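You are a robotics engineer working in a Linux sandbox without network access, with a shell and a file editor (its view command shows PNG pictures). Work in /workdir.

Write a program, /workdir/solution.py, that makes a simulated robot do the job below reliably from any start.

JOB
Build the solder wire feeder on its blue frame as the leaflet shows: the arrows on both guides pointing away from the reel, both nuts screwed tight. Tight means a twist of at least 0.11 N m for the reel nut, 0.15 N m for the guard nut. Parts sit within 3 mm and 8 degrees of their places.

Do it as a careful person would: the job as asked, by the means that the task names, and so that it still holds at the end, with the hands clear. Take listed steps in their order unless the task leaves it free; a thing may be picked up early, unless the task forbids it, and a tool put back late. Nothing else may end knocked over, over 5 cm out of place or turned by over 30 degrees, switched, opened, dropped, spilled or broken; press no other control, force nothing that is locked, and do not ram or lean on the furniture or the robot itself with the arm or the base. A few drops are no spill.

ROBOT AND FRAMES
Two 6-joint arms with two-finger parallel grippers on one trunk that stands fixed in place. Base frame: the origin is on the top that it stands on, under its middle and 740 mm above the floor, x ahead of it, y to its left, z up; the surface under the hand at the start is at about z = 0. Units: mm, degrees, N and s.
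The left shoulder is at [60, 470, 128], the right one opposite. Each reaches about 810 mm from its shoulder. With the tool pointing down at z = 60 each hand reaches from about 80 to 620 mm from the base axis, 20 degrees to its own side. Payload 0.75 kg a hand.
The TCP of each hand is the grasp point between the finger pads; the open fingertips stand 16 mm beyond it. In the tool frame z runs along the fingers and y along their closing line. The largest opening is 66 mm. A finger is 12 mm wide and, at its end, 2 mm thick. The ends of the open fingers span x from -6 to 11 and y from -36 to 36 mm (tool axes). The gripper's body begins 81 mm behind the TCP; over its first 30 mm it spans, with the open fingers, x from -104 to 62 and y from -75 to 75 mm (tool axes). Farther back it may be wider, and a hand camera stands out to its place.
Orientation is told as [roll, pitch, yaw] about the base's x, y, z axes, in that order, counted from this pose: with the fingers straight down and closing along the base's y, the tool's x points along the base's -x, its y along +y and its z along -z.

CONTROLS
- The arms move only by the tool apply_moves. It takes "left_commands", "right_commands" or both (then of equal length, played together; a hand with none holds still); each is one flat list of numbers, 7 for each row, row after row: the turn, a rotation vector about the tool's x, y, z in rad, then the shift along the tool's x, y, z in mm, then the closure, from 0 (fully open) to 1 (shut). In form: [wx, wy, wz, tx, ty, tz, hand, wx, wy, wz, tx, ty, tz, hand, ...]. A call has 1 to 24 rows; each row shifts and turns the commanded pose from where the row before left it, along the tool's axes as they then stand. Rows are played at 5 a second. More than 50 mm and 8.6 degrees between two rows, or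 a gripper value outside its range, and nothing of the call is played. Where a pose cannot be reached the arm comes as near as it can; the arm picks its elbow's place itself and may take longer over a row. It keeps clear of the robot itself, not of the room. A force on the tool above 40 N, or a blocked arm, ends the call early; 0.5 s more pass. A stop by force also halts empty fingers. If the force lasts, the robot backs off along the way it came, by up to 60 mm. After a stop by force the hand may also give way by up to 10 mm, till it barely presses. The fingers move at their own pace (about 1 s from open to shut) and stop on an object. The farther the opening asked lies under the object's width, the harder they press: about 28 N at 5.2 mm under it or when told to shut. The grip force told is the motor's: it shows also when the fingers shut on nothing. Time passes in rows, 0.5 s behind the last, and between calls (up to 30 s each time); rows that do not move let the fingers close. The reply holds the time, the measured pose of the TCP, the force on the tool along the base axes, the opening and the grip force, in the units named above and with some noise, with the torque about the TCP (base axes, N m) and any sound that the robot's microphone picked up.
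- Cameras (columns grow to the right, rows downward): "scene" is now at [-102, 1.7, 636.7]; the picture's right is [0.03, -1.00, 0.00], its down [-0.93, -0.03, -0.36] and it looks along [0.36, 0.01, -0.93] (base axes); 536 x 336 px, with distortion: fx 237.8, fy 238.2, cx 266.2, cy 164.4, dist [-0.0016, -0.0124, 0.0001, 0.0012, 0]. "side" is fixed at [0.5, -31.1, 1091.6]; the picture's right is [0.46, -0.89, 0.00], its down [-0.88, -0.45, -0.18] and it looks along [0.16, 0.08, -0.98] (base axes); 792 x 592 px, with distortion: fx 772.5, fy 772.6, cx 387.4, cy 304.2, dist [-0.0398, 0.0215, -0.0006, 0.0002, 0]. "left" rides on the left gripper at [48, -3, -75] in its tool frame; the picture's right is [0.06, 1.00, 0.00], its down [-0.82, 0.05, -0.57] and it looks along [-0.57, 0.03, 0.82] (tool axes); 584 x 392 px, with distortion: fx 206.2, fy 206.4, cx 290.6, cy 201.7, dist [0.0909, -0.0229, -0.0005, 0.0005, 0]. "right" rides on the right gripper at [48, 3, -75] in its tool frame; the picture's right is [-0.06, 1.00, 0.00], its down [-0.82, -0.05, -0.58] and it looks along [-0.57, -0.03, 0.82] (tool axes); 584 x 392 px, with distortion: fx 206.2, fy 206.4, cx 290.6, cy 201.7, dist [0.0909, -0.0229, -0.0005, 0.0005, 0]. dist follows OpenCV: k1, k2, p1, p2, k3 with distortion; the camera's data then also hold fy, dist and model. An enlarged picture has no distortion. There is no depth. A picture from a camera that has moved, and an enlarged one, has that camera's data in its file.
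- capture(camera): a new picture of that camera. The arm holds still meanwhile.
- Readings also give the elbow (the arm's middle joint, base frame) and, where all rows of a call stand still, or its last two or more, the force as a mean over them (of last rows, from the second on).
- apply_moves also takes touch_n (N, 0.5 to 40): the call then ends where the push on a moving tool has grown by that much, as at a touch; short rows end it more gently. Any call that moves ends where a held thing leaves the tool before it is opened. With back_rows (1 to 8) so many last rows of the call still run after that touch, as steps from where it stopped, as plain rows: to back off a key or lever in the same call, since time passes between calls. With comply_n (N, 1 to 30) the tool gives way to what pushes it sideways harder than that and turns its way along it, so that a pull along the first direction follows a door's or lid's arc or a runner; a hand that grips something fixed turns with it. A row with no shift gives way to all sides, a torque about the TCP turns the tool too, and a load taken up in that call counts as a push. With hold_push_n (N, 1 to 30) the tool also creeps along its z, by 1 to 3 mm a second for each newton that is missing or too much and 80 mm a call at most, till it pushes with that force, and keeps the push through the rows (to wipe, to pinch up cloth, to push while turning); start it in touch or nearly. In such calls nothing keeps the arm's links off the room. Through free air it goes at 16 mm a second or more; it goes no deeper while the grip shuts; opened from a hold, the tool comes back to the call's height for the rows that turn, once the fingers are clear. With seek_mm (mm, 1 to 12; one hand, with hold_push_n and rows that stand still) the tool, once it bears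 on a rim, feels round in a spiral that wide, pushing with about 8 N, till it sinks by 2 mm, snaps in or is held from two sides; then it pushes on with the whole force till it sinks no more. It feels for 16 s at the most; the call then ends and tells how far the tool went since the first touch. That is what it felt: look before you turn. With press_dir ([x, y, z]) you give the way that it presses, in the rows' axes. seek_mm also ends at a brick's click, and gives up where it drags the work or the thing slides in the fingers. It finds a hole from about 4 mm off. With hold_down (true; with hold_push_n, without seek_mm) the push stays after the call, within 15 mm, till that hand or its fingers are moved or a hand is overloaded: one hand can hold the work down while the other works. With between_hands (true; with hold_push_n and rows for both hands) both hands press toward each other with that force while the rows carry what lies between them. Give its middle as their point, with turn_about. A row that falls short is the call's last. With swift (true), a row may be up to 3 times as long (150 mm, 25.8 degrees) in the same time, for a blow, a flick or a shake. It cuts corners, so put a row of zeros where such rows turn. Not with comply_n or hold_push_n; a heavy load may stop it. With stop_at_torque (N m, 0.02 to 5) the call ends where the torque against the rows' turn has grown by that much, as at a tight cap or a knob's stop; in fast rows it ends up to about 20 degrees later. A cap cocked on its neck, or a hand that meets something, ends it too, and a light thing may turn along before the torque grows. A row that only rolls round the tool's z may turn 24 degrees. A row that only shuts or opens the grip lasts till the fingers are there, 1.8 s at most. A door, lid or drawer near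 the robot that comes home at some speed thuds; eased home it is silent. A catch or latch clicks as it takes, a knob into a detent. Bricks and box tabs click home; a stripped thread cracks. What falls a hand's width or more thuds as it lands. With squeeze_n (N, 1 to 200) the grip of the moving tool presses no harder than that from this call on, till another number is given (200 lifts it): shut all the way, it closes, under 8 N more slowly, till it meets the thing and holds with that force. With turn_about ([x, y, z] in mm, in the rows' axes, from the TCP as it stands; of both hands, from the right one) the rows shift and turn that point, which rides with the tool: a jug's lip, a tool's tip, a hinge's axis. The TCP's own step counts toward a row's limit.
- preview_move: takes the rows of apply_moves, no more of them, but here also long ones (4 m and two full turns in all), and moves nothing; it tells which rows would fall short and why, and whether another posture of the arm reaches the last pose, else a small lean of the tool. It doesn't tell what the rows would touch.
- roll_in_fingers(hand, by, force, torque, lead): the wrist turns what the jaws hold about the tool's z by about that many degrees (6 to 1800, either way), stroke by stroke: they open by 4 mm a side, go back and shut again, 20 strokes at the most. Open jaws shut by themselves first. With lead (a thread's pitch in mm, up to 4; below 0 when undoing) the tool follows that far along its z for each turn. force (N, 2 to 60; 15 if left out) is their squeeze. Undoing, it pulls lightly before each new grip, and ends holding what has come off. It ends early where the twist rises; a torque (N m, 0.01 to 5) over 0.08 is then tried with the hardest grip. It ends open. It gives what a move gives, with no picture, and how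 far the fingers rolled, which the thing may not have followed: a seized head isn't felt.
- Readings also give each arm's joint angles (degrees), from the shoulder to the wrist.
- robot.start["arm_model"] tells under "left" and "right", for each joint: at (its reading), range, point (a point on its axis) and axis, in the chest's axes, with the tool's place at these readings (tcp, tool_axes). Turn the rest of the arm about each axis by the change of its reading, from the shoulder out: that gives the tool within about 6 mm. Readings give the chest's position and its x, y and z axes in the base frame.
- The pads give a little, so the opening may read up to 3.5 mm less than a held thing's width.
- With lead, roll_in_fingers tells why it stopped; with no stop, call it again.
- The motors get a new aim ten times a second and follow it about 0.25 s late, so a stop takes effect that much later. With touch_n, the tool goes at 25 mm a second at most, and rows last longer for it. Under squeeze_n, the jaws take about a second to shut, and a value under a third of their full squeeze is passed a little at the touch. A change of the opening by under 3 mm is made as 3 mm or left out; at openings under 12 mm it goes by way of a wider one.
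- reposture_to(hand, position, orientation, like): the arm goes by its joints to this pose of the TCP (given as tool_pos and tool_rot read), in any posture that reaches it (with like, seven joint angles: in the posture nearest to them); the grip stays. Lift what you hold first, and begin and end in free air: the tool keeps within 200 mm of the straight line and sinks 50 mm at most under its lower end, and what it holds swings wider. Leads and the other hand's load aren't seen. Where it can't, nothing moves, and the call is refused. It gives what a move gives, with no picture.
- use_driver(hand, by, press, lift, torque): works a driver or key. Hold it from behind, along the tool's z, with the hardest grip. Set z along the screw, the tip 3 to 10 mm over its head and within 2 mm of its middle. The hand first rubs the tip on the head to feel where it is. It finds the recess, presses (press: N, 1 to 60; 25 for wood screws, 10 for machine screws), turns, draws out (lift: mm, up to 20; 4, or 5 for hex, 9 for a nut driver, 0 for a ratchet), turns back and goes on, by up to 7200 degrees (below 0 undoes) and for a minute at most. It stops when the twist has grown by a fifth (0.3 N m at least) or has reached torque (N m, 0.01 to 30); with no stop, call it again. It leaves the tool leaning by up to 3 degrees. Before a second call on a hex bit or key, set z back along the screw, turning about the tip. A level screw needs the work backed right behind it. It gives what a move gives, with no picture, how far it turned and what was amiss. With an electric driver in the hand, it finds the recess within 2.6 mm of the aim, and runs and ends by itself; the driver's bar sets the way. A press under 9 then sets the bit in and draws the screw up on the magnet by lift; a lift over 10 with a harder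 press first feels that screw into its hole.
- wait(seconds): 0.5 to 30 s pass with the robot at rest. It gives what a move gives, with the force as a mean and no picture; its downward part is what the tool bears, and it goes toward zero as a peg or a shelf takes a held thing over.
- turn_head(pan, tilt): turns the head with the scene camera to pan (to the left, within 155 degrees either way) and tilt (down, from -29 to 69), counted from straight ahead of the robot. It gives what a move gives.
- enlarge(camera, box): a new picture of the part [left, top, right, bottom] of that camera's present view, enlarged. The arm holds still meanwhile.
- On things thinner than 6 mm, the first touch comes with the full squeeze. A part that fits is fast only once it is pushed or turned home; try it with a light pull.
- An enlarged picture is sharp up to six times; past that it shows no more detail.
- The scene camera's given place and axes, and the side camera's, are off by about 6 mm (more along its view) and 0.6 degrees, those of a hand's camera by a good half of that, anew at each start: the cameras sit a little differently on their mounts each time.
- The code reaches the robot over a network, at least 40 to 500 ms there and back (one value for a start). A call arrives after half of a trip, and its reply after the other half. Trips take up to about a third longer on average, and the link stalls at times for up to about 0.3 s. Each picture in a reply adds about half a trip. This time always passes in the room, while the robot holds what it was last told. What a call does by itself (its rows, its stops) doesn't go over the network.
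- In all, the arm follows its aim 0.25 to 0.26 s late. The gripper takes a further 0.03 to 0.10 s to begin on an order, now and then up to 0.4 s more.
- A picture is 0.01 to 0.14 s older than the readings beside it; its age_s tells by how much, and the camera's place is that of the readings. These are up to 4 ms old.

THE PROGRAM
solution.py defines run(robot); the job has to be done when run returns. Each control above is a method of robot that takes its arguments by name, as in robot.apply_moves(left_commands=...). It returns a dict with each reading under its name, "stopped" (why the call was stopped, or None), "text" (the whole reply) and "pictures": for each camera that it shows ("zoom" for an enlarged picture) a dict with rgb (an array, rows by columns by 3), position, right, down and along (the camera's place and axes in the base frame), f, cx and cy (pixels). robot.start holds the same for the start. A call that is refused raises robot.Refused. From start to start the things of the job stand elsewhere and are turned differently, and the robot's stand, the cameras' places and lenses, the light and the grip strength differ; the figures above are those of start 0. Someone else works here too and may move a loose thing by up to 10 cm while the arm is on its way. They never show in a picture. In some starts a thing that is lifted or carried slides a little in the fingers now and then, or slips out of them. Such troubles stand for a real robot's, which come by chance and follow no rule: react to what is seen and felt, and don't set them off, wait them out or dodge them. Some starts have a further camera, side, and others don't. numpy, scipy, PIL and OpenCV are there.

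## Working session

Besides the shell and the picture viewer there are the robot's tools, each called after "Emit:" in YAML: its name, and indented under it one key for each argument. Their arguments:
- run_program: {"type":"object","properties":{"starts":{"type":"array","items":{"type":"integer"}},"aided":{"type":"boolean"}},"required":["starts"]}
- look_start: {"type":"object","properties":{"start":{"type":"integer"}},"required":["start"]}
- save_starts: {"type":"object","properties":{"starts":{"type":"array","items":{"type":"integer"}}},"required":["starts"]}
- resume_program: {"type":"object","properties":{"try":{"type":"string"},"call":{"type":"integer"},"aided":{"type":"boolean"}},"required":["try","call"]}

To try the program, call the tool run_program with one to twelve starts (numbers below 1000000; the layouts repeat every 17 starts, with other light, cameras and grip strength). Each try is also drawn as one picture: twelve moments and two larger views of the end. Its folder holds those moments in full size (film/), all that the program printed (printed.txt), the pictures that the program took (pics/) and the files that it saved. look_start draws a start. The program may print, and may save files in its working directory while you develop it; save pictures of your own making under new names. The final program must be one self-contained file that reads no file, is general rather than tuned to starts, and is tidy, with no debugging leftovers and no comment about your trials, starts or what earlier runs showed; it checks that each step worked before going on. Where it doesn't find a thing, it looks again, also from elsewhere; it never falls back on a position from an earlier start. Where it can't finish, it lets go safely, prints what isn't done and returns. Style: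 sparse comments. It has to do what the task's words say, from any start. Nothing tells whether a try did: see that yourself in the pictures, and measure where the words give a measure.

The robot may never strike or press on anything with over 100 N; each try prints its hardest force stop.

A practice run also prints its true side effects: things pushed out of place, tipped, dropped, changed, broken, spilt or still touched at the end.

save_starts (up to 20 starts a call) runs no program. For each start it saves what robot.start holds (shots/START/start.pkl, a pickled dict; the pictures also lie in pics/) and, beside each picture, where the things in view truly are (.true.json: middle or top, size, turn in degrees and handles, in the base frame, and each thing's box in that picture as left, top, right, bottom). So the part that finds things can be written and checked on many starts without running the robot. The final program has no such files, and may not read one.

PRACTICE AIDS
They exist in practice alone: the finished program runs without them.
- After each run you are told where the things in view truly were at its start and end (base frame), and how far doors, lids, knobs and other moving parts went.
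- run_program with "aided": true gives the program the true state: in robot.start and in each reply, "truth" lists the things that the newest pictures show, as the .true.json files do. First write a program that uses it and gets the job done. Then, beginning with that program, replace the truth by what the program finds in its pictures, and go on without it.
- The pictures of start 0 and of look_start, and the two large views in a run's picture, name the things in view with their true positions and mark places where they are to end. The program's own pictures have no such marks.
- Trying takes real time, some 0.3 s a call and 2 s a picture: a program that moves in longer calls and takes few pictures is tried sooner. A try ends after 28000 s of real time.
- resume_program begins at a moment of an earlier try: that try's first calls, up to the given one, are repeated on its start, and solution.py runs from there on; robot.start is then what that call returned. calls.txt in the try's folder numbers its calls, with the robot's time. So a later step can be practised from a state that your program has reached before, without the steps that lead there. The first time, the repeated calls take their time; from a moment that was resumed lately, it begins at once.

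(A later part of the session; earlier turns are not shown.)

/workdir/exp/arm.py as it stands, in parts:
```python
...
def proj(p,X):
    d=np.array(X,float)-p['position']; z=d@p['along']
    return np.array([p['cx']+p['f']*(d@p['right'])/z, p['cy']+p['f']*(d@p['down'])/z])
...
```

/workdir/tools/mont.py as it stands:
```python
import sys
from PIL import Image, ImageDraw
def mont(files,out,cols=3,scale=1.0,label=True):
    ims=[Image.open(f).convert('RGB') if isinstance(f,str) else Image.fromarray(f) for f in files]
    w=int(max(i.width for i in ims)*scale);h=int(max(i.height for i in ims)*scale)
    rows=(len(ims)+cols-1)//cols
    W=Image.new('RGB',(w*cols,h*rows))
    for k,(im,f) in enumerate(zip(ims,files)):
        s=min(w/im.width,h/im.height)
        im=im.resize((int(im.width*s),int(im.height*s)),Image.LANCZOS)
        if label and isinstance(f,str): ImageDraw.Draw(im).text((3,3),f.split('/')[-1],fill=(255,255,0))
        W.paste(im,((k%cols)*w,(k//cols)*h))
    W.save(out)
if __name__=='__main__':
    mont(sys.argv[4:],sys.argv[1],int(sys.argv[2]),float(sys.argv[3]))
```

View /tmp/a.png

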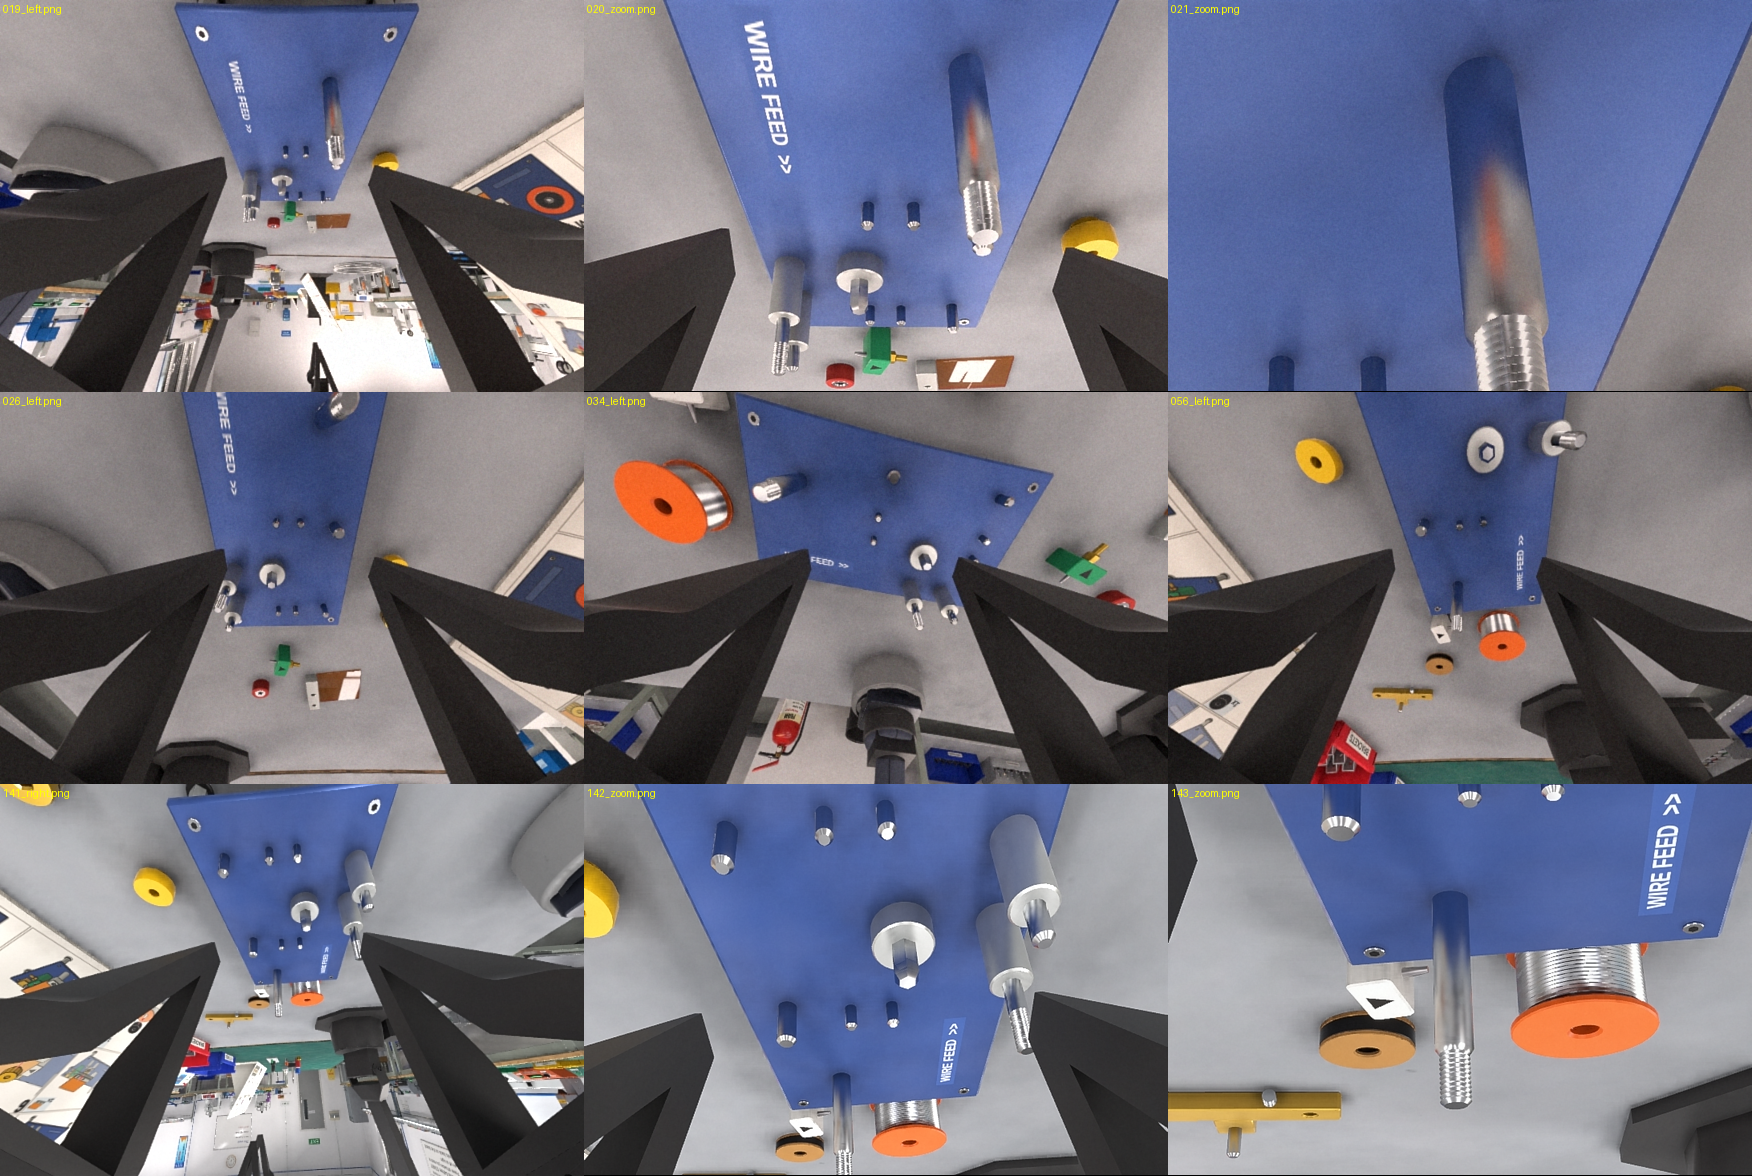

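View /tmp/b.png

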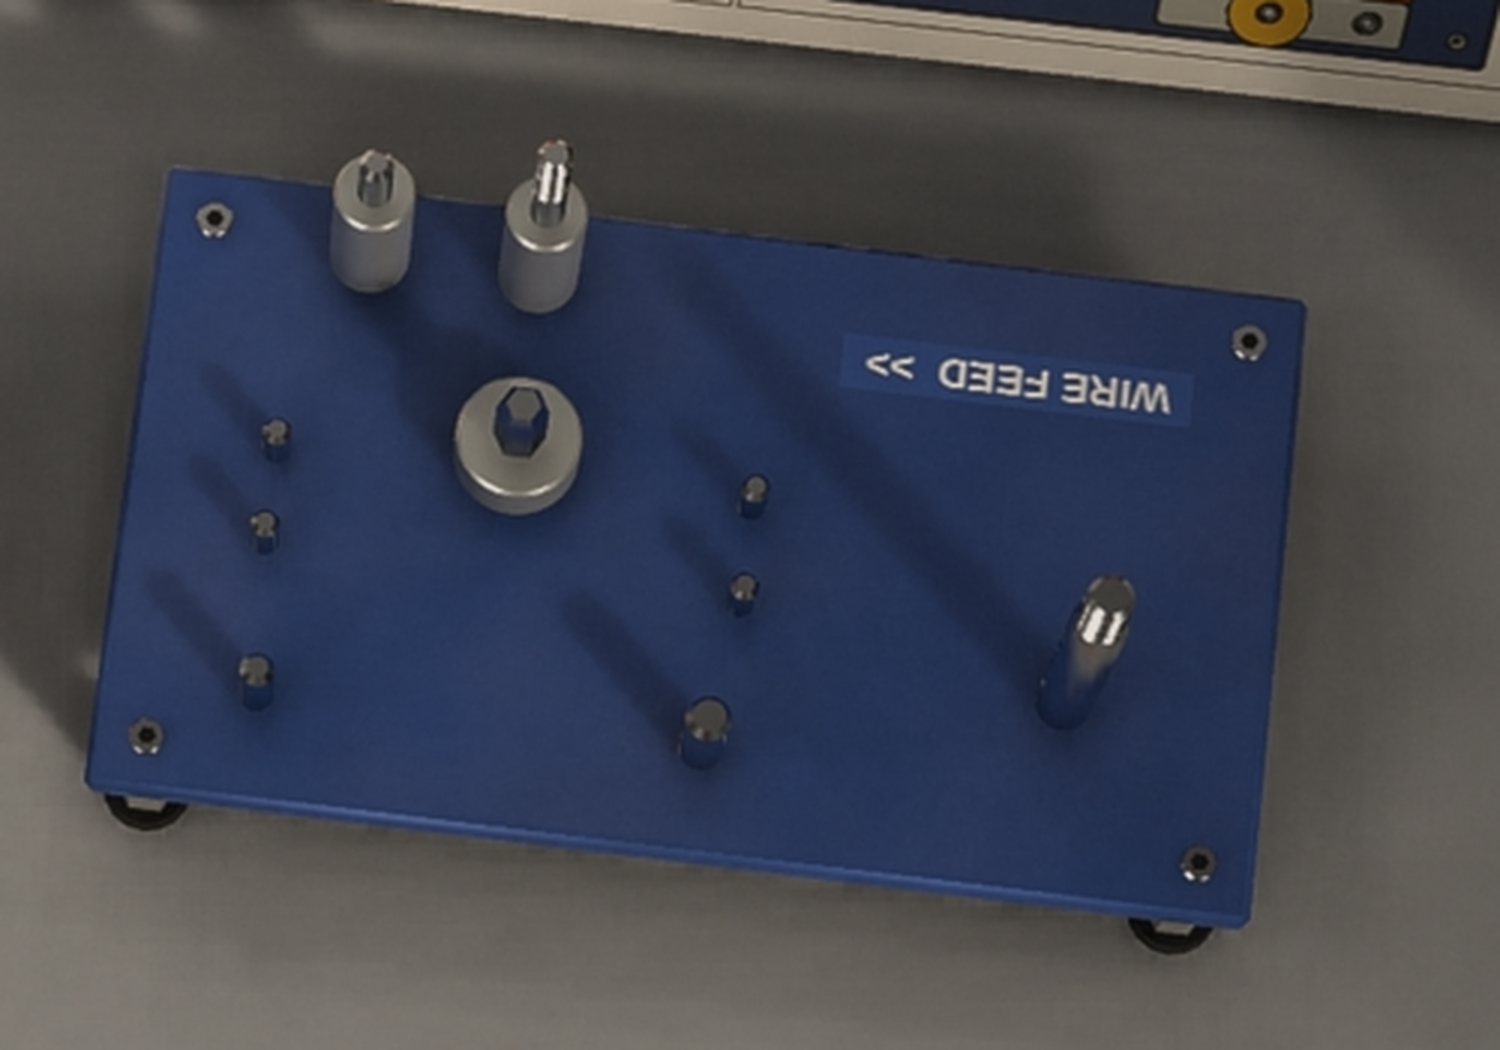

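```bash
cd /workdir; cat > /tmp/t.py <<'EOF'
import numpy as np, json, cv2
np.set_printoptions(precision=1,suppress=True)
c=json.load(open('runs/002_start7/pics/007_zoom.json'))
K=np.array([[c['f'],0,c['cx']],[0,c['f'],c['cy']],[0,0,1]])
o=lambda u,v:[150+(u+.5)/3-.5,120+(v+.5)/3-.5]
uv=np.array([o(168,167),o(1306,301),o(1252,921),o(86,783)])
X=np.array([[102,-58,0],[-102,-58,0],[-102,58,0],[102,58,0.]])
ok,rv,t=cv2.solvePnP(X,uv,K,None,flags=cv2.SOLVEPNP_IPPE)
R=cv2.Rodrigues(rv)[0];C=-R.T@t.ravel();print(C)
def ray(u,v): return R.T@np.linalg.inv(K)@np.r_[o(u,v),1]
def pl(u,v,z=0): d=ray(u,v); return C+d*(z-C[2])/d[2]
for p in [(214,219),(1248,342),(1198,863),(146,735),(843,334),(1193,375),(1189,428),(838,385)]: print(pl(*p))
for n,b,*ts in [('gp',(370,254),(374,198),(376,162)),('stud',(538,273),(547,215),(555,151)),('hub',(517,452),(519,440),(524,405)),('o1',(275,447),(277,430)),('o2',(264,539),(265,522)),('l2',(256,692),(256,666)),('i1',(753,503),(756,485)),('i2',(742,601),(744,584)),('l1',(703,746),(709,716)),('reel',(1064,703),(1111,594))]:
    B=pl(*b); hs=[]
    for t_ in ts:
        d=ray(*t_); s=(B-C)[:2]@d[:2]/(d[:2]@d[:2]); hs.append((C+s*d)[2])
    print(n,B,np.array(hs))
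EOF
python3 /tmp/t.py
```

```text
[  49.8  406.  1078.2]
[ 92.6 -49.2   0. ]
[-92.4 -48.9   0. ]
[-91.8  48.6   0. ]
[92.8 48.1  0. ]
[-20.8 -41.4   0. ]
[-83.2 -41.5   0. ]
[-83.3 -31.4   0. ]
[-20.9 -31.7   0. ]
gp [ 64.3 -46.1   0. ] [24.9 40.4]
stud [ 34.2 -46.2   0. ] [26.  53.3]
hub [ 34.2 -12.2   0. ] [ 5.9 22.5]
o1 [76.7 -7.8  0. ] [8.3]
o2 [76.6  9.5  0. ] [8.5]
l2 [74.6 37.8  0. ] [13.8]
i1 [-8.2 -7.8  0. ] [8.7]
i2 [-8.1 10.5  0. ] [8.4]
l1 [-4.1 38.   0. ] [16.1]
reel [-66.   22.3   0. ] [56.2]
```

```bash
cd /workdir; mkdir -p src; cat > src/a_geom.py <<'EOF'
"""Builds the solder wire feeder with two arms, guided by the head and hand cameras."""
import itertools
import re

import cv2
import numpy as np
from scipy.spatial import ConvexHull
from scipy.spatial.transform import Rotation


# ---------------------------------------------------------------- poses (4 x 4, mm and degrees)

def pose(p=(0, 0, 0), rot=None):
    T = np.eye(4)
    T[:3, 3] = p
    if rot is not None:
        T[:3, :3] = rot
    return T


def turn(x=0, y=0, z=0):
    return pose(rot=Rotation.from_euler("xyz", [x, y, z], degrees=True).as_matrix())


def shift(x=0, y=0, z=0):
    return pose((x, y, z))


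def inv(T):
    return pose(-T[:3, :3].T @ T[:3, 3], T[:3, :3].T)


def apply(T, X):
    return np.asarray(X, float) @ T[:3, :3].T + T[:3, 3]


def twist(T):
    return np.r_[T[:3, 3], np.degrees(Rotation.from_matrix(T[:3, :3]).as_rotvec())]


def untwist(d):
    return pose(d[:3], Rotation.from_rotvec(np.radians(d[3:])).as_matrix())


def yaw_of(T):
    return np.degrees(np.arctan2(T[1, 0] - T[0, 1], T[0, 0] + T[1, 1]))


def tilt_of(T):
    return np.degrees(np.arccos(np.clip(T[2, 2], -1, 1)))


def wrap(a, period=360):
    return (a + period / 2) % period - period / 2


def norm(v):
    return np.linalg.norm(v, axis=-1)


DOWN = pose(rot=np.diag([-1.0, 1.0, -1.0]))

EOF
cat > src/b_shape.py <<'EOF'

# ---------------------------------------------------------------- shapes made of convex solids

def ring(x, y, z, r, n=24, phase=0):
    a = np.radians(phase + np.arange(n) * 360 / n)
    return np.c_[x + r * np.cos(a), y + r * np.sin(a), np.full(n, float(z))]


def lathe(x, y, profile, n=24, phase=0):
    return np.vstack([ring(x, y, z, r, n, phase) for r, z in profile])


def rect(x0, x1, y0, y1, z, cut=0.0):
    if not cut:
        return np.array([[x0, y0, z], [x1, y0, z], [x1, y1, z], [x0, y1, z]], float)
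    return np.array([[x0, y0 + cut, z], [x0 + cut, y0, z], [x1 - cut, y0, z], [x1, y0 + cut, z],
                     [x1, y1 - cut, z], [x1 - cut, y1, z], [x0 + cut, y1, z], [x0, y1 - cut, z]], float)


def block(x0, x1, y0, y1, z0, z1, bevel=0.0, cut=0.0):
    if not bevel:
        return np.vstack([rect(x0, x1, y0, y1, z, cut) for z in (z0, z1)])
    inner = [rect(x0 + bevel, x1 - bevel, y0 + bevel, y1 - bevel, z, cut * 0.6) for z in (z0, z1)]
    return np.vstack(inner + [rect(x0, x1, y0, y1, z, cut) for z in (z0 + bevel, z1 - bevel)])


def rod(x0, x1, y, z, r0, r1):
    return lathe(-z, y, [(r0, x0), (r1, x1)], 12)[:, [2, 1, 0]] * [1, 1, -1]


class Shape:
    """Solids give outlines and hide things; marks are closed lines on faces that look up.

    Each comes with a weight that tells how well its edges show in a picture.
    """

    def __init__(self, solids, marks=()):
        groups = [v for v, _ in solids] + [v for v, _ in marks]
        ends = np.cumsum([len(v) for v in groups])
        index = [np.arange(e - len(v), e) for e, v in zip(ends, groups)]
        self.points = np.vstack(groups)
        self.solids = [(i, w) for i, (_, w) in zip(index, solids)]
        self.marks = [(i, w) for i, (_, w) in zip(index[len(solids):], marks)]
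        self.planes = [np.unique(ConvexHull(v).equations.round(4), axis=0) for v, _ in solids]
        self.balls = [(v.mean(0), norm(v - v.mean(0)).max()) for v, _ in solids]

    def hides(self, eye, X, margin=-0.05, skip=None):
        """Which of the points X are out of sight from eye (both in the shape's own frame)."""
        hidden = np.zeros(len(X), bool)
        ray = X - eye
        unit = ray / norm(ray)[:, None]
        for k, (planes, (centre, radius)) in enumerate(zip(self.planes, self.balls)):
            near = ~hidden & (norm(np.cross(unit, centre - eye)) < radius + 2 * abs(margin))
            if skip is not None:
                near &= skip != k
            if not near.any():
                continue
            height = planes[:, :3] @ eye + planes[:, 3] - margin
            rate = ray[near] @ planes[:, :3].T
            t = -height / np.where(np.abs(rate) < 1e-9, 1e-9, rate)
            enter = np.where(rate < 0, t, 0).max(1)
            leave = np.where(rate >= 0, t, 1).min(1)
            hidden[np.flatnonzero(near)[enter < leave]] = True
        return hidden

    def edges(self, view, T):
        """Vertex pairs of the outlines and marks, with their weights and solids (-1 for marks)."""
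        cam = apply(inv(view.pose) @ T, self.points)
        out = []
        for k, (index, weight) in enumerate(self.solids):
            if weight and cam[index, 2].min() > 3:
                flat = (cam[index, :2] / cam[index, 2:]).astype(np.float32)
                loop = index[cv2.convexHull(flat, returnPoints=False).ravel()]
                out.append(np.c_[loop, np.roll(loop, -1), np.tile([weight, k], (len(loop), 1))])
        for index, weight in self.marks:
            if cam[index, 2].min() > 3:
                out.append(np.c_[index, np.roll(index, -1), np.tile([weight, -1], (len(index), 1))])
        return np.vstack(out) if out else np.zeros((0, 4))

EOF
cat > src/c_view.py <<'EOF'

# ---------------------------------------------------------------- pictures and edge fitting

class View:
    """A picture with its lens, and its camera's pose as the robot reads it."""

    def __init__(self, picture):
        self.rgb = np.asarray(picture["rgb"], np.float32)
        self.smooth = cv2.GaussianBlur(self.rgb, (0, 0), 0.7)
        axes = np.array([picture["right"], picture["down"], picture["along"]], float).T
        self.pose = pose(picture["position"], Rotation.from_matrix(axes).as_matrix())
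        self.f = np.array([picture["f"], picture.get("fy", picture["f"])], float)
        self.centre = np.array([picture["cx"], picture["cy"]], float)
        self.dist = np.array(picture.get("dist", np.zeros(5)), float)
        self.size = np.array(self.rgb.shape[1::-1])

    def pixels(self, X):
        cam = apply(inv(self.pose), X)
        x, y = np.moveaxis(np.clip(cam[..., :2] / np.maximum(cam[..., 2:], 1e-3), -1.75, 1.75), -1, 0)
        k1, k2, p1, p2, k3 = self.dist
        r2 = x * x + y * y
        held = np.minimum(r2, 3.0)
        gain = 1 + held * (k1 + held * (k2 + held * k3))
        bent = [x * gain + 2 * p1 * x * y + p2 * (r2 + 2 * x * x), y * gain + p1 * (r2 + 2 * y * y) + 2 * p2 * x * y]
        return np.stack(bent, -1) * self.f + self.centre

    def rays(self, uv):
        lens = np.array([[self.f[0], 0, self.centre[0]], [0, self.f[1], self.centre[1]], [0, 0, 1]])
        flat = cv2.undistortPoints(np.array(uv, float).reshape(-1, 1, 2), lens, self.dist).reshape(-1, 2)
        return np.c_[flat, np.ones(len(flat))] @ self.pose[:3, :3].T

    def on_plane(self, uv, z, T=np.eye(4)):
        """Where pixels meet the plane at height z of the frame T, in that frame."""
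        eye, rays = apply(inv(T), self.pose[:3, 3]), self.rays(uv) @ T[:3, :3]
        return eye + rays * ((z - eye[2]) / np.minimum(rays[:, 2], -1e-3))[:, None]

    def inside(self, uv, margin=0):
        return np.all((uv >= margin) & (uv <= self.size - 1 - margin), axis=-1)

    def sample(self, image, uv):
        uv = uv.astype(np.float32)
        return cv2.remap(image, uv[..., 0], uv[..., 1], cv2.INTER_LINEAR, borderMode=cv2.BORDER_REPLICATE)


class Trace:
    """Points on a shape's visible edges in one view, and the picture's edges across each of them."""

    def __init__(self, shape, T, view, others=(), spacing=4.0):
        self.view = view
        edges = shape.edges(view, T)
        i, j = edges[:, 0].astype(int), edges[:, 1].astype(int)
        world = apply(T, shape.points)
        depth = apply(inv(view.pose), world)[:, 2]
        span = norm(world[i] - world[j]) * view.f[0] / np.minimum(depth[i], depth[j]).clip(40)
        span = np.where(span < 30, norm(view.pixels(world[i]) - view.pixels(world[j])), span)
        total = np.r_[0, np.cumsum(span)]
        at = np.arange(spacing / 2, total[-1], spacing)
        e = np.searchsorted(total, at, side="right") - 1
        t = (at - total[e]) / span[e]
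        X = world[i[e]] * (1 - t[:, None]) + world[j[e]] * t[:, None]
        keep = view.inside(view.pixels(X), 3)
        eye = view.pose[:3, 3]
        keep[keep] = ~shape.hides(apply(inv(T), eye), apply(inv(T), X[keep]), skip=edges[e[keep], 3])
        for other, To, margin in others:
            keep[keep] = ~other.hides(apply(inv(To), eye), apply(inv(To), X[keep]), margin)
        e, X = e[keep], X[keep]
        self.i, self.j, self.t = i[e], j[e], t[keep]
        self.weight, self.solid = edges[e, 2], edges[e, 3].astype(int)
        self.local = apply(inv(T), X)
        self.uv = view.pixels(X)
        way = world[self.j] - world[self.i]
        along = view.pixels(X + 0.1 * way / norm(way)[:, None]) - self.uv
        self.along = along / norm(along)[:, None].clip(1e-9)
        self.normal = self.along[:, ::-1] * [1, -1]
        self.px_per_mm = view.f[0] / norm(X - eye)

    def search(self, reach, key=None):
        """Offsets and strengths of the edges within reach pixels; key is the thing's colour map."""
        steps = np.arange(-int(reach) - 3, int(reach) + 4, dtype=float)
        line = self.uv[:, None] + self.normal[:, None] * steps[:, None]
        strips = [self.view.sample(self.view.smooth, line + self.along[:, None] * d) for d in (-1.5, 0, 1.5)]
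        colour = np.mean(strips, axis=0)
        slope = norm(colour[:, 2:] - colour[:, :-2])
        left, mid, right = slope[:, :-2], slope[:, 1:-1], slope[:, 2:]
        peak = (mid >= left) & (mid > right) & self.view.inside(line[:, 2:-2], 1)
        self.offsets = steps[2:-2] + 0.5 * (left - right) / np.minimum(left - 2 * mid + right, -1e-6) * peak
        contrast = mid / (12 + 0.12 * colour[:, 2:-2].max(-1))
        self.strength = peak * contrast ** 2 / (1 + contrast ** 2)
        if key is not None:
            inner = self.view.sample(key, line)
            drop = (inner[:, :-4] - inner[:, 4:]).clip(0, 1)
            self.strength *= np.where(self.solid[:, None] >= 0, 0.3 + 0.7 * np.sqrt(drop), 1)

    def match(self, T, sigma):
        """Distance of each point to its likeliest edge (px) and how well that edge fits, from 0 to 1."""
        moved = ((self.view.pixels(apply(T, self.local)) - self.uv) * self.normal).sum(1)
        gap = self.offsets - moved[:, None]
        merit = self.strength * np.exp(-0.5 * (gap / np.reshape(sigma, (-1, 1))) ** 2)
        best = merit.argmax(1)
        rows = np.arange(len(best))
        return gap[rows, best], merit[rows, best]

    def jacobian(self, T, axes):
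        """Pixels across the edge for each mm and degree that the thing moves along and about axes."""
        X = apply(T, self.local)
        here = self.view.pixels(X)
        grad = np.stack([((self.view.pixels(X + 0.01 * a) - here) * self.normal).sum(1) * 100 for a in axes[:3, :3].T], 1)
        return np.c_[grad, np.radians(np.cross(apply(inv(axes), X), grad))]


class Fit:
    """Moves a shape from the pose prior until its edges lie on those of the pictures.

    spread is the prior's uncertainty (3 x mm, 3 x degrees) along and about axes.
    """

    def __init__(self, shape, views, prior, spread, axes=None, others=(), reach=(3, 1.2, 0.5), key=None, start=None):
        axes = prior if axes is None else axes
        stiffness = np.diag(1 / np.square(np.asarray(spread, float)))
        T = prior if start is None else start
        self.pose, self.score, self.count, self.spread = T, 0.0, 0, np.asarray(spread, float)
        for mm in reach:
            traces = [t for t in (Trace(shape, T, v, others) for v in views) if len(t.uv) > 3]
            if not traces:
                self.score = 0.0
                return
            for t in traces:
                t.reach = float(np.clip(mm * np.median(t.px_per_mm), 2.0, 40))
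                t.search(t.reach * 1.5, key(t.view) if key else None)
            for narrow in (0.8, 0.6, 0.45, 0.35, 0.35):
                H = stiffness.copy()
                g = -stiffness @ twist(inv(axes) @ T @ inv(prior) @ axes)
                for t in traces:
                    gap, merit = t.match(T, max(t.reach * narrow, 0.8))
                    J = t.jacobian(T, axes)
                    w = 0.25 * merit * t.weight / (0.3 ** 2 + (0.12 * t.px_per_mm) ** 2 + (0.1 * t.reach) ** 2)
                    H += J.T @ (J * w[:, None])
                    g += J.T @ (w * gap)
                T = axes @ untwist(np.linalg.solve(H, g)) @ inv(axes) @ T
        merit = np.concatenate([t.match(T, np.hypot(0.7, 0.2 * t.px_per_mm))[1] for t in traces])
        weight = np.concatenate([t.weight for t in traces])
        self.pose, self.traces, self.count = T, traces, len(weight)
        self.score = float(merit @ weight / weight.sum())
        self.cov = np.linalg.inv(H)
        self.spread = np.sqrt(np.diag(self.cov))

EOF
cat > tools/dev.py <<'EOF'
import sys,json,pickle,glob,os,time
sys.path.insert(0,'/workdir/tools')
for _f in sorted(glob.glob('/workdir/src/*.py')):
    exec(compile(open(_f).read(),_f,'exec'))
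from PIL import Image
from mont import mont
np.set_printoptions(precision=2,suppress=True,linewidth=170)
def loadpic(path):
    path=path.replace('.png','')
    d=json.load(open(path+'.json')); d['rgb']=np.array(Image.open(path+'.png').convert('RGB')); return d
def loadview(path):
    v=View(loadpic(path)); v.name=path; return v
def draw(view,items,scale=2,crop=None):
    im=cv2.resize(view.rgb.astype(np.uint8),None,fx=scale,fy=scale,interpolation=cv2.INTER_CUBIC)
    for it in items:
        shape,T=it[:2]; oth=it[2] if len(it)>2 else ()
        t=Trace(shape,T,view,oth,spacing=3.0)
        for (u,v),s in zip(t.uv,t.solid):
            cv2.circle(im,(int(((u+.5)*scale-.5)*16),int(((v+.5)*scale-.5)*16)),12,(0,255,0) if s>=0 else (255,0,255),-1,cv2.LINE_AA,4)
    if crop is not None: im=im[int(crop[1]*scale):int(crop[3]*scale),int(crop[0]*scale):int(crop[2]*scale)]
    return im
EOF
cat > tools/pmodels.py <<'EOF'
# parametric models for measuring
def pin(x,y,z0,z1,r,c,dc): return lathe(x,y,[(r,z0),(r,z1-dc),(r-c,z1)])
FP=dict(L=102,W=58,th=4,bev=0.6,sx=92.5,sy=48.7,sr=3.2,sr2=1.4,sz=0.5,
 gx=64.2,gy=-46.1,gr=7,gh=26,gt=40,gpr=3,gpc=1,gpd=1.6,
 tx=34.2,ty=-46.1,tt=54,tr=3,tc=1,td=1.6,
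 hx=34.2,hy=-12.2,hr=11.3,hh=7,ht=22.5,hexr=4.7,hexc=1.5,hexd=2.5,hph=30,
 ox=76.6,oy1=-8,oy2=10,ix=-8.2,iy1=-8,iy2=10,ph=8.5,pr=2.4,pc=1,pd=1.4,
 l2x=74.6,l2y=38,l2h=14,l2r=3,l2c=1,l2d=1.5,l1x=-4,l1y=38,l1h=16,l1r=4,l1c=1.2,l1d=2,
 rx=-66,ry=22.2,rr=4.8,rh=44,rt=60,rtr=4,rtc=1.2,rtd=1.8,gb=0.7)
def frame_model(P):
    globals().update(P)
    S=[(block(-L,L,-W,W,-th,0,bev),1)]
    S+=[(pin(gx,gy,0,gh,gr,gb,gb),1),(pin(gx,gy,gh,gt,gpr,gpc,gpd),1),(pin(tx,ty,0,gh,gr,gb,gb),1),(pin(tx,ty,gh,tt,tr,tc,td),1)]
    S+=[(pin(hx,hy,0,hh,hr,gb,gb),1),(lathe(hx,hy,[(hexr,hh),(hexr,ht-hexd),(hexr-hexc,ht)],6,hph),1)]
    M=[]
    for x,y in ((ox,oy1),(ox,oy2),(ix,iy1),(ix,iy2)):
        S.append((pin(x,y,0,ph,pr,pc,pd),1)); M.append((ring(x,y,ph,pr-pc),.5))
    S+=[(pin(l2x,l2y,0,l2h,l2r,l2c,l2d),1),(pin(l1x,l1y,0,l1h,l1r,l1c,l1d),1)]
    S+=[(pin(rx,ry,0,rh,rr,.8,1.2),1),(pin(rx,ry,rh,rt,rtr,rtc,rtd),1)]
    M+=[(ring(l2x,l2y,l2h,l2r-l2c),.5),(ring(l1x,l1y,l1h,l1r-l1c),.5),(ring(rx,ry,rt,rtr-rtc),.5),(ring(gx,gy,gt,gpr-gpc),.5),(ring(tx,ty,tt,tr-tc),.5),(ring(hx,hy,ht,hexr-hexc,6,hph),.5)]
    for a in (-1,1):
        for b in (-1,1):
            M+=[(ring(a*sx,b*sy,0,sr),1),(ring(a*sx,b*sy,sz,sr2),.5)]
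    return S,M
def finger_model(gap):
    S=[]
    for s in (-1,1):
        g=gap/2
        S.append((np.array([[x,s*y,z] for x,y,z in [(-6,g,16),(11,g,16),(-6,g+3,16),(11,g+3,16),(-16,g,-75),(22,g,-75),(-16,g+30,-75),(26,g+30,-75)]]),1))
    return Shape(S)
EOF
cat > /tmp/t.py <<'EOF'
exec(open('/workdir/tools/dev.py').read())
import pmodels; pmodels.__dict__.update({k:v for k,v in globals().items() if not k.startswith('__')})
sh=Shape(*pmodels.frame_model(pmodels.FP))
P='runs/004_start4/pics/'
def blue(view):
    r,g,b=np.moveaxis(view.smooth,-1,0)
    return np.clip(((b-r)/(b+20)-0.15)/0.15,0,1).astype(np.float32)
F=shift(223,63,30)@turn(z=-88)
ims=[];res={}
for n in ['004_left','011_left','019_left','026_left','034_left','041_left','049_left','056_left','126_right','134_right','141_right']:
    v=loadview(P+n)
    mount=pose((48,-3 if 'left' in n else 3,-75),np.array([[.06,1,0],[-.817,.049,-.575],[-.574,.035,.818]]).T*( [[1,1,1]]*3 if 'left' in n else np.array([[-1,1,1],[1,-1,-1],[-1,1,1]])))
    tool=v.pose@inv(mount)
    t0=time.time()
    best=None
    for d in itertools.product((-3,0,3),(-3,0,3)):
        f=Fit(sh,[v],F,[8,8,8,4,4,4],axes=v.pose,others=[(pmodels.finger_model(66),tool,3)],reach=(14,8,4,2,1),key=blue,start=v.pose@turn(d[0],d[1])@inv(v.pose)@F)
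        if best is None or f.score>best.score: best=f
    f=best;res[n]=f.pose
    E=inv(tool)@F@inv(f.pose)@tool
    print(n,round(f.score,2),f.count,twist(E),f.spread,time.time()-t0)
    ims.append(draw(v,[(sh,f.pose),(pmodels.finger_model(66),tool)],1))
mont(ims,'/tmp/a.png',3)
pickle.dump(res,open('/tmp/fp.pkl','wb'))
EOF
python3 /tmp/t.py
```

```text
004_left 0.3 499 [-3.01  0.08  7.04 -1.19 -1.95  0.64] [0.35 0.29 0.16 0.11 0.08 0.07] 0.4433732032775879
011_left 0.33 395 [-2.51 -2.53  6.32 -0.39 -1.89  1.04] [0.43 0.35 0.18 0.12 0.11 0.06] 0.39319705963134766
019_left 0.39 480 [ 3.79 -4.06  7.29 -0.74  0.53  1.13] [0.35 0.25 0.12 0.09 0.08 0.1 ] 0.4122648239135742
026_left 0.34 397 [ 1.37 -2.11  7.37 -2.05  0.61  0.4 ] [0.49 0.38 0.18 0.12 0.14 0.09] 0.3932521343231201
034_left 0.37 426 [ 1.8  -6.29  7.14  0.31  0.68  0.51] [0.39 0.36 0.18 0.13 0.1  0.06] 0.40253281593322754
041_left 0.36 371 [ 1.27 -0.99  7.46 -1.49  0.58  0.43] [0.62 0.4  0.19 0.12 0.17 0.11] 0.37702250480651855
049_left 0.3 490 [-2.86 -0.25  6.97 -1.24 -2.    0.63] [0.35 0.28 0.16 0.11 0.08 0.07] 0.40935468673706055
056_left 0.35 391 [-4.56 -5.85  7.07  0.45 -1.52  0.66] [0.53 0.34 0.16 0.12 0.15 0.11] 0.3997952938079834
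126_right 0.34 454 [-6.79 -7.35  1.28  1.26  2.02 -1.95] [0.43 0.34 0.19 0.12 0.09 0.08] 0.41288137435913086
134_right 0.34 464 [ 5.32 -3.6   1.08 -2.6   0.99 -1.96] [0.54 0.37 0.16 0.11 0.15 0.11] 0.4109373092651367
141_right 0.41 496 [ 3.17 -1.96 -0.04 -1.75  0.42 -0.76] [0.39 0.28 0.13 0.09 0.08 0.11] 0.43436765670776367
```

View /tmp/a.png

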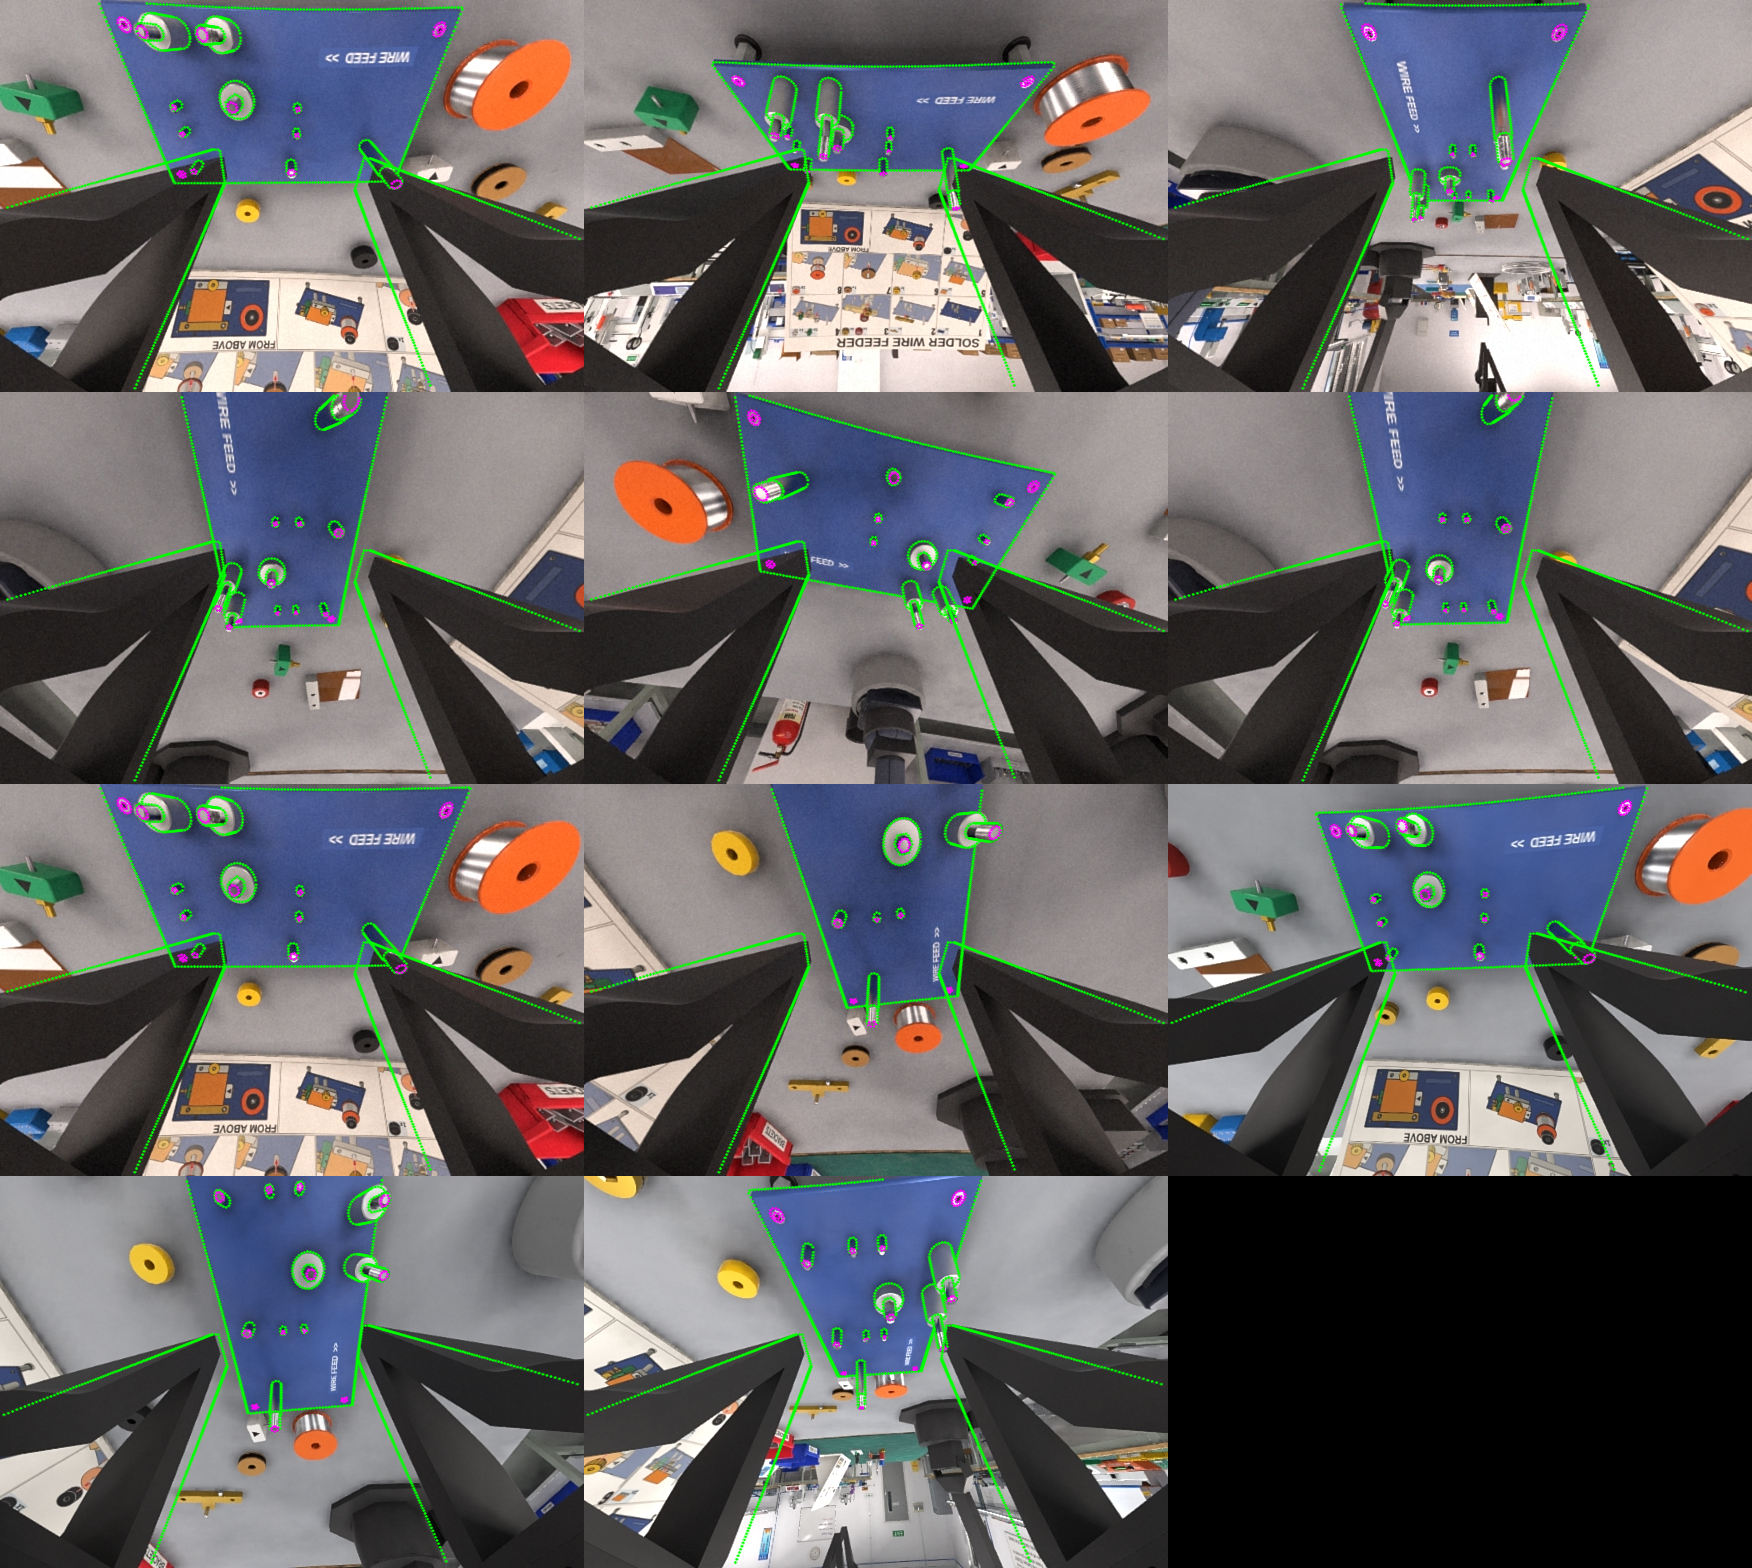

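```bash
cd /workdir; cat >> tools/dev.py <<'EOF'
import importlib.util as _iu
class _PM: pass
pm={k:v for k,v in globals().items() if not k.startswith('__')}
exec(open('/workdir/tools/pmodels.py').read(),pm)
def mount_of(hand):
    s=1 if hand=='left' else -1
    R=np.array([[.06*s,.998,0],[-.817,.049*s,-.575],[-.574,.035*s,.818]]).T
    return pose((48,-3*s,-75),Rotation.from_matrix(R).as_matrix())
def bundle(model,P,free,groups,sched=(2,1.2,.8,.6,.5,.5),psig=3.0,verbose=True):
    """groups: dicts views,T,others,(spread,axes,prior)"""
    P=dict(P);P0=dict(P);nf=len(free)
    pts=lambda P: np.vstack([v for grp in model(P) for v,_ in grp])
    for mm in sched:
        sh=Shape(*model(P)); V0=sh.points
        dV=np.array([(pts({**P,k:P[k]+.01})-V0)/.01 for k in free]) if nf else np.zeros((0,)+V0.shape)
        for g in groups:
            g['tr']=[t for t in (Trace(sh,g['T'],v,g.get('others',())) for v in g['views']) if len(t.uv)>3]
            for t in g['tr']:
                t.reach=float(np.clip(mm*np.median(t.px_per_mm),2,40)); t.search(t.reach*1.5)
                t.dl=dV[:,t.i]*(1-t.t[:,None])+dV[:,t.j]*t.t[:,None]
        for narrow in (.7,.5,.35):
            n=nf+6*len(groups);H=np.zeros((n,n));b=np.zeros(n)
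            H[:nf,:nf]=np.eye(nf)/psig**2; b[:nf]=[(P0[k]-P[k])/psig**2 for k in free]
            for gi,g in enumerate(groups):
                ix=np.r_[np.arange(nf),nf+6*gi+np.arange(6)]
                g.setdefault('prior',g['T'].copy()); A=g['prior']
                S=1/np.square(np.array(g.get('spread',[20,20,20,10,10,10.])))
                H[ix[nf:],ix[nf:]]+=S; b[ix[nf:]]-=S*twist(inv(A)@g['T'])
                for t in g['tr']:
                    gap,merit=t.match(g['T'],max(t.reach*narrow,.8))
                    Jp=t.jacobian(g['T'],g['T'])
                    J=np.c_[np.einsum('knc,nc->nk',t.dl,Jp[:,:3]),Jp]
                    w=.25*merit*t.weight/(.3**2+(.12*t.px_per_mm)**2)
                    H[np.ix_(ix,ix)]+=J.T@(J*w[:,None]); b[ix]+=J.T@(w*gap)
            d=np.linalg.solve(H,b)
            for k,x in zip(free,d): P[k]+=x
            for gi,g in enumerate(groups):
                g['T']=g['T']@untwist(d[nf+6*gi:nf+6*gi+6])
                for t in g['tr']: t.local=t.local+np.einsum('k,knc->nc',d[:nf],t.dl)
    sd=np.sqrt(np.diag(np.linalg.inv(H)))
    if verbose: print(' '.join(f'{k}={P[k]:.2f}({s:.2f})' for k,s in zip(free,sd)))
    return P
EOF
cat > /tmp/t.py <<'EOF'
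exec(open('/workdir/tools/dev.py').read())
res=pickle.load(open('/tmp/fp.pkl','rb'))
D='runs/004_start4/pics/'
groups=[]
fin=Shape([(np.array([[x,s*y,z] for x,y,z in [(-8,31,17),(12,31,17),(-8,39,17),(12,39,17),(-16,31,-65),(24,31,-65),(-16,65,-65),(28,65,-65)]]),1) for s in (-1,1)])
for n,T in res.items():
    k=int(n[:3]);v=loadview(D+n)
    vs=[v]+[loadview(D+f'{k+i:03d}_zoom') for i in range(1,6)]
    groups.append(dict(views=vs,T=T,others=[(fin,v.pose@inv(mount_of(n[4:])),1.5)]))
P=pm['FP']
P=bundle(pm['frame_model'],P,[k for k in P if k not in('L',)],groups,sched=(2,1.5,1.2,1,.8,.6,.5,.5,.4))
pickle.dump((P,[g['T'] for g in groups]),open('/tmp/fp2.pkl','wb'))
sh=Shape(*pm['frame_model'](P))
ims=[draw(groups[a]['views'][b],[(sh,groups[a]['T'],groups[a]['others'])],1.5) for a,b in ((0,4),(1,4),(1,1),(10,2),(10,1),(4,2))]
mont(ims,'/tmp/a.png',2)
EOF
python3 /tmp/t.py
```

```text
W=57.86(0.01) th=3.47(0.06) bev=1.89(0.05) sx=92.19(0.04) sy=48.01(0.03) sr=3.06(0.02) sr2=1.37(0.05) sz=0.75(0.09) gx=63.80(0.03) gy=-44.91(0.02) gr=6.99(0.01) gh=29.86(0.04) gt=40.56(0.07) gpr=2.96(0.01) gpc=0.81(0.05) gpd=0.86(0.14) tx=33.86(0.03) ty=-44.87(0.02) tt=54.40(0.09) tr=2.95(0.01) tc=0.94(0.05) td=1.45(0.15) hx=33.84(0.02) hy=-11.38(0.01) hr=10.97(0.01) hh=9.95(0.04) ht=25.40(0.04) hexr=4.60(0.01) hexc=1.57(0.02) hexd=2.46(0.06) hph=-0.02(0.23) ox=75.75(0.03) oy1=-7.04(0.02) oy2=9.93(0.02) ix=-8.06(0.02) iy1=-6.94(0.02) iy2=10.98(0.02) ph=9.65(0.03) pr=2.46(0.01) pc=0.01(0.01) pd=1.40(3.00) l2x=73.71(0.04) l2y=37.87(0.02) l2h=14.25(0.05) l2r=2.95(0.02) l2c=-0.02(0.03) l2d=1.50(3.00) l1x=-4.06(0.02) l1y=37.89(0.02) l1h=17.32(0.05) l1r=3.91(0.02) l1c=-0.06(0.02) l1d=2.00(3.00) rx=-65.82(0.03) ry=21.94(0.02) rr=4.97(0.01) rh=45.53(0.06) rt=59.13(0.05) rtr=3.94(0.01) rtc=0.96(0.03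) rtd=0.96(0.09) gb=0.67(0.04)
```

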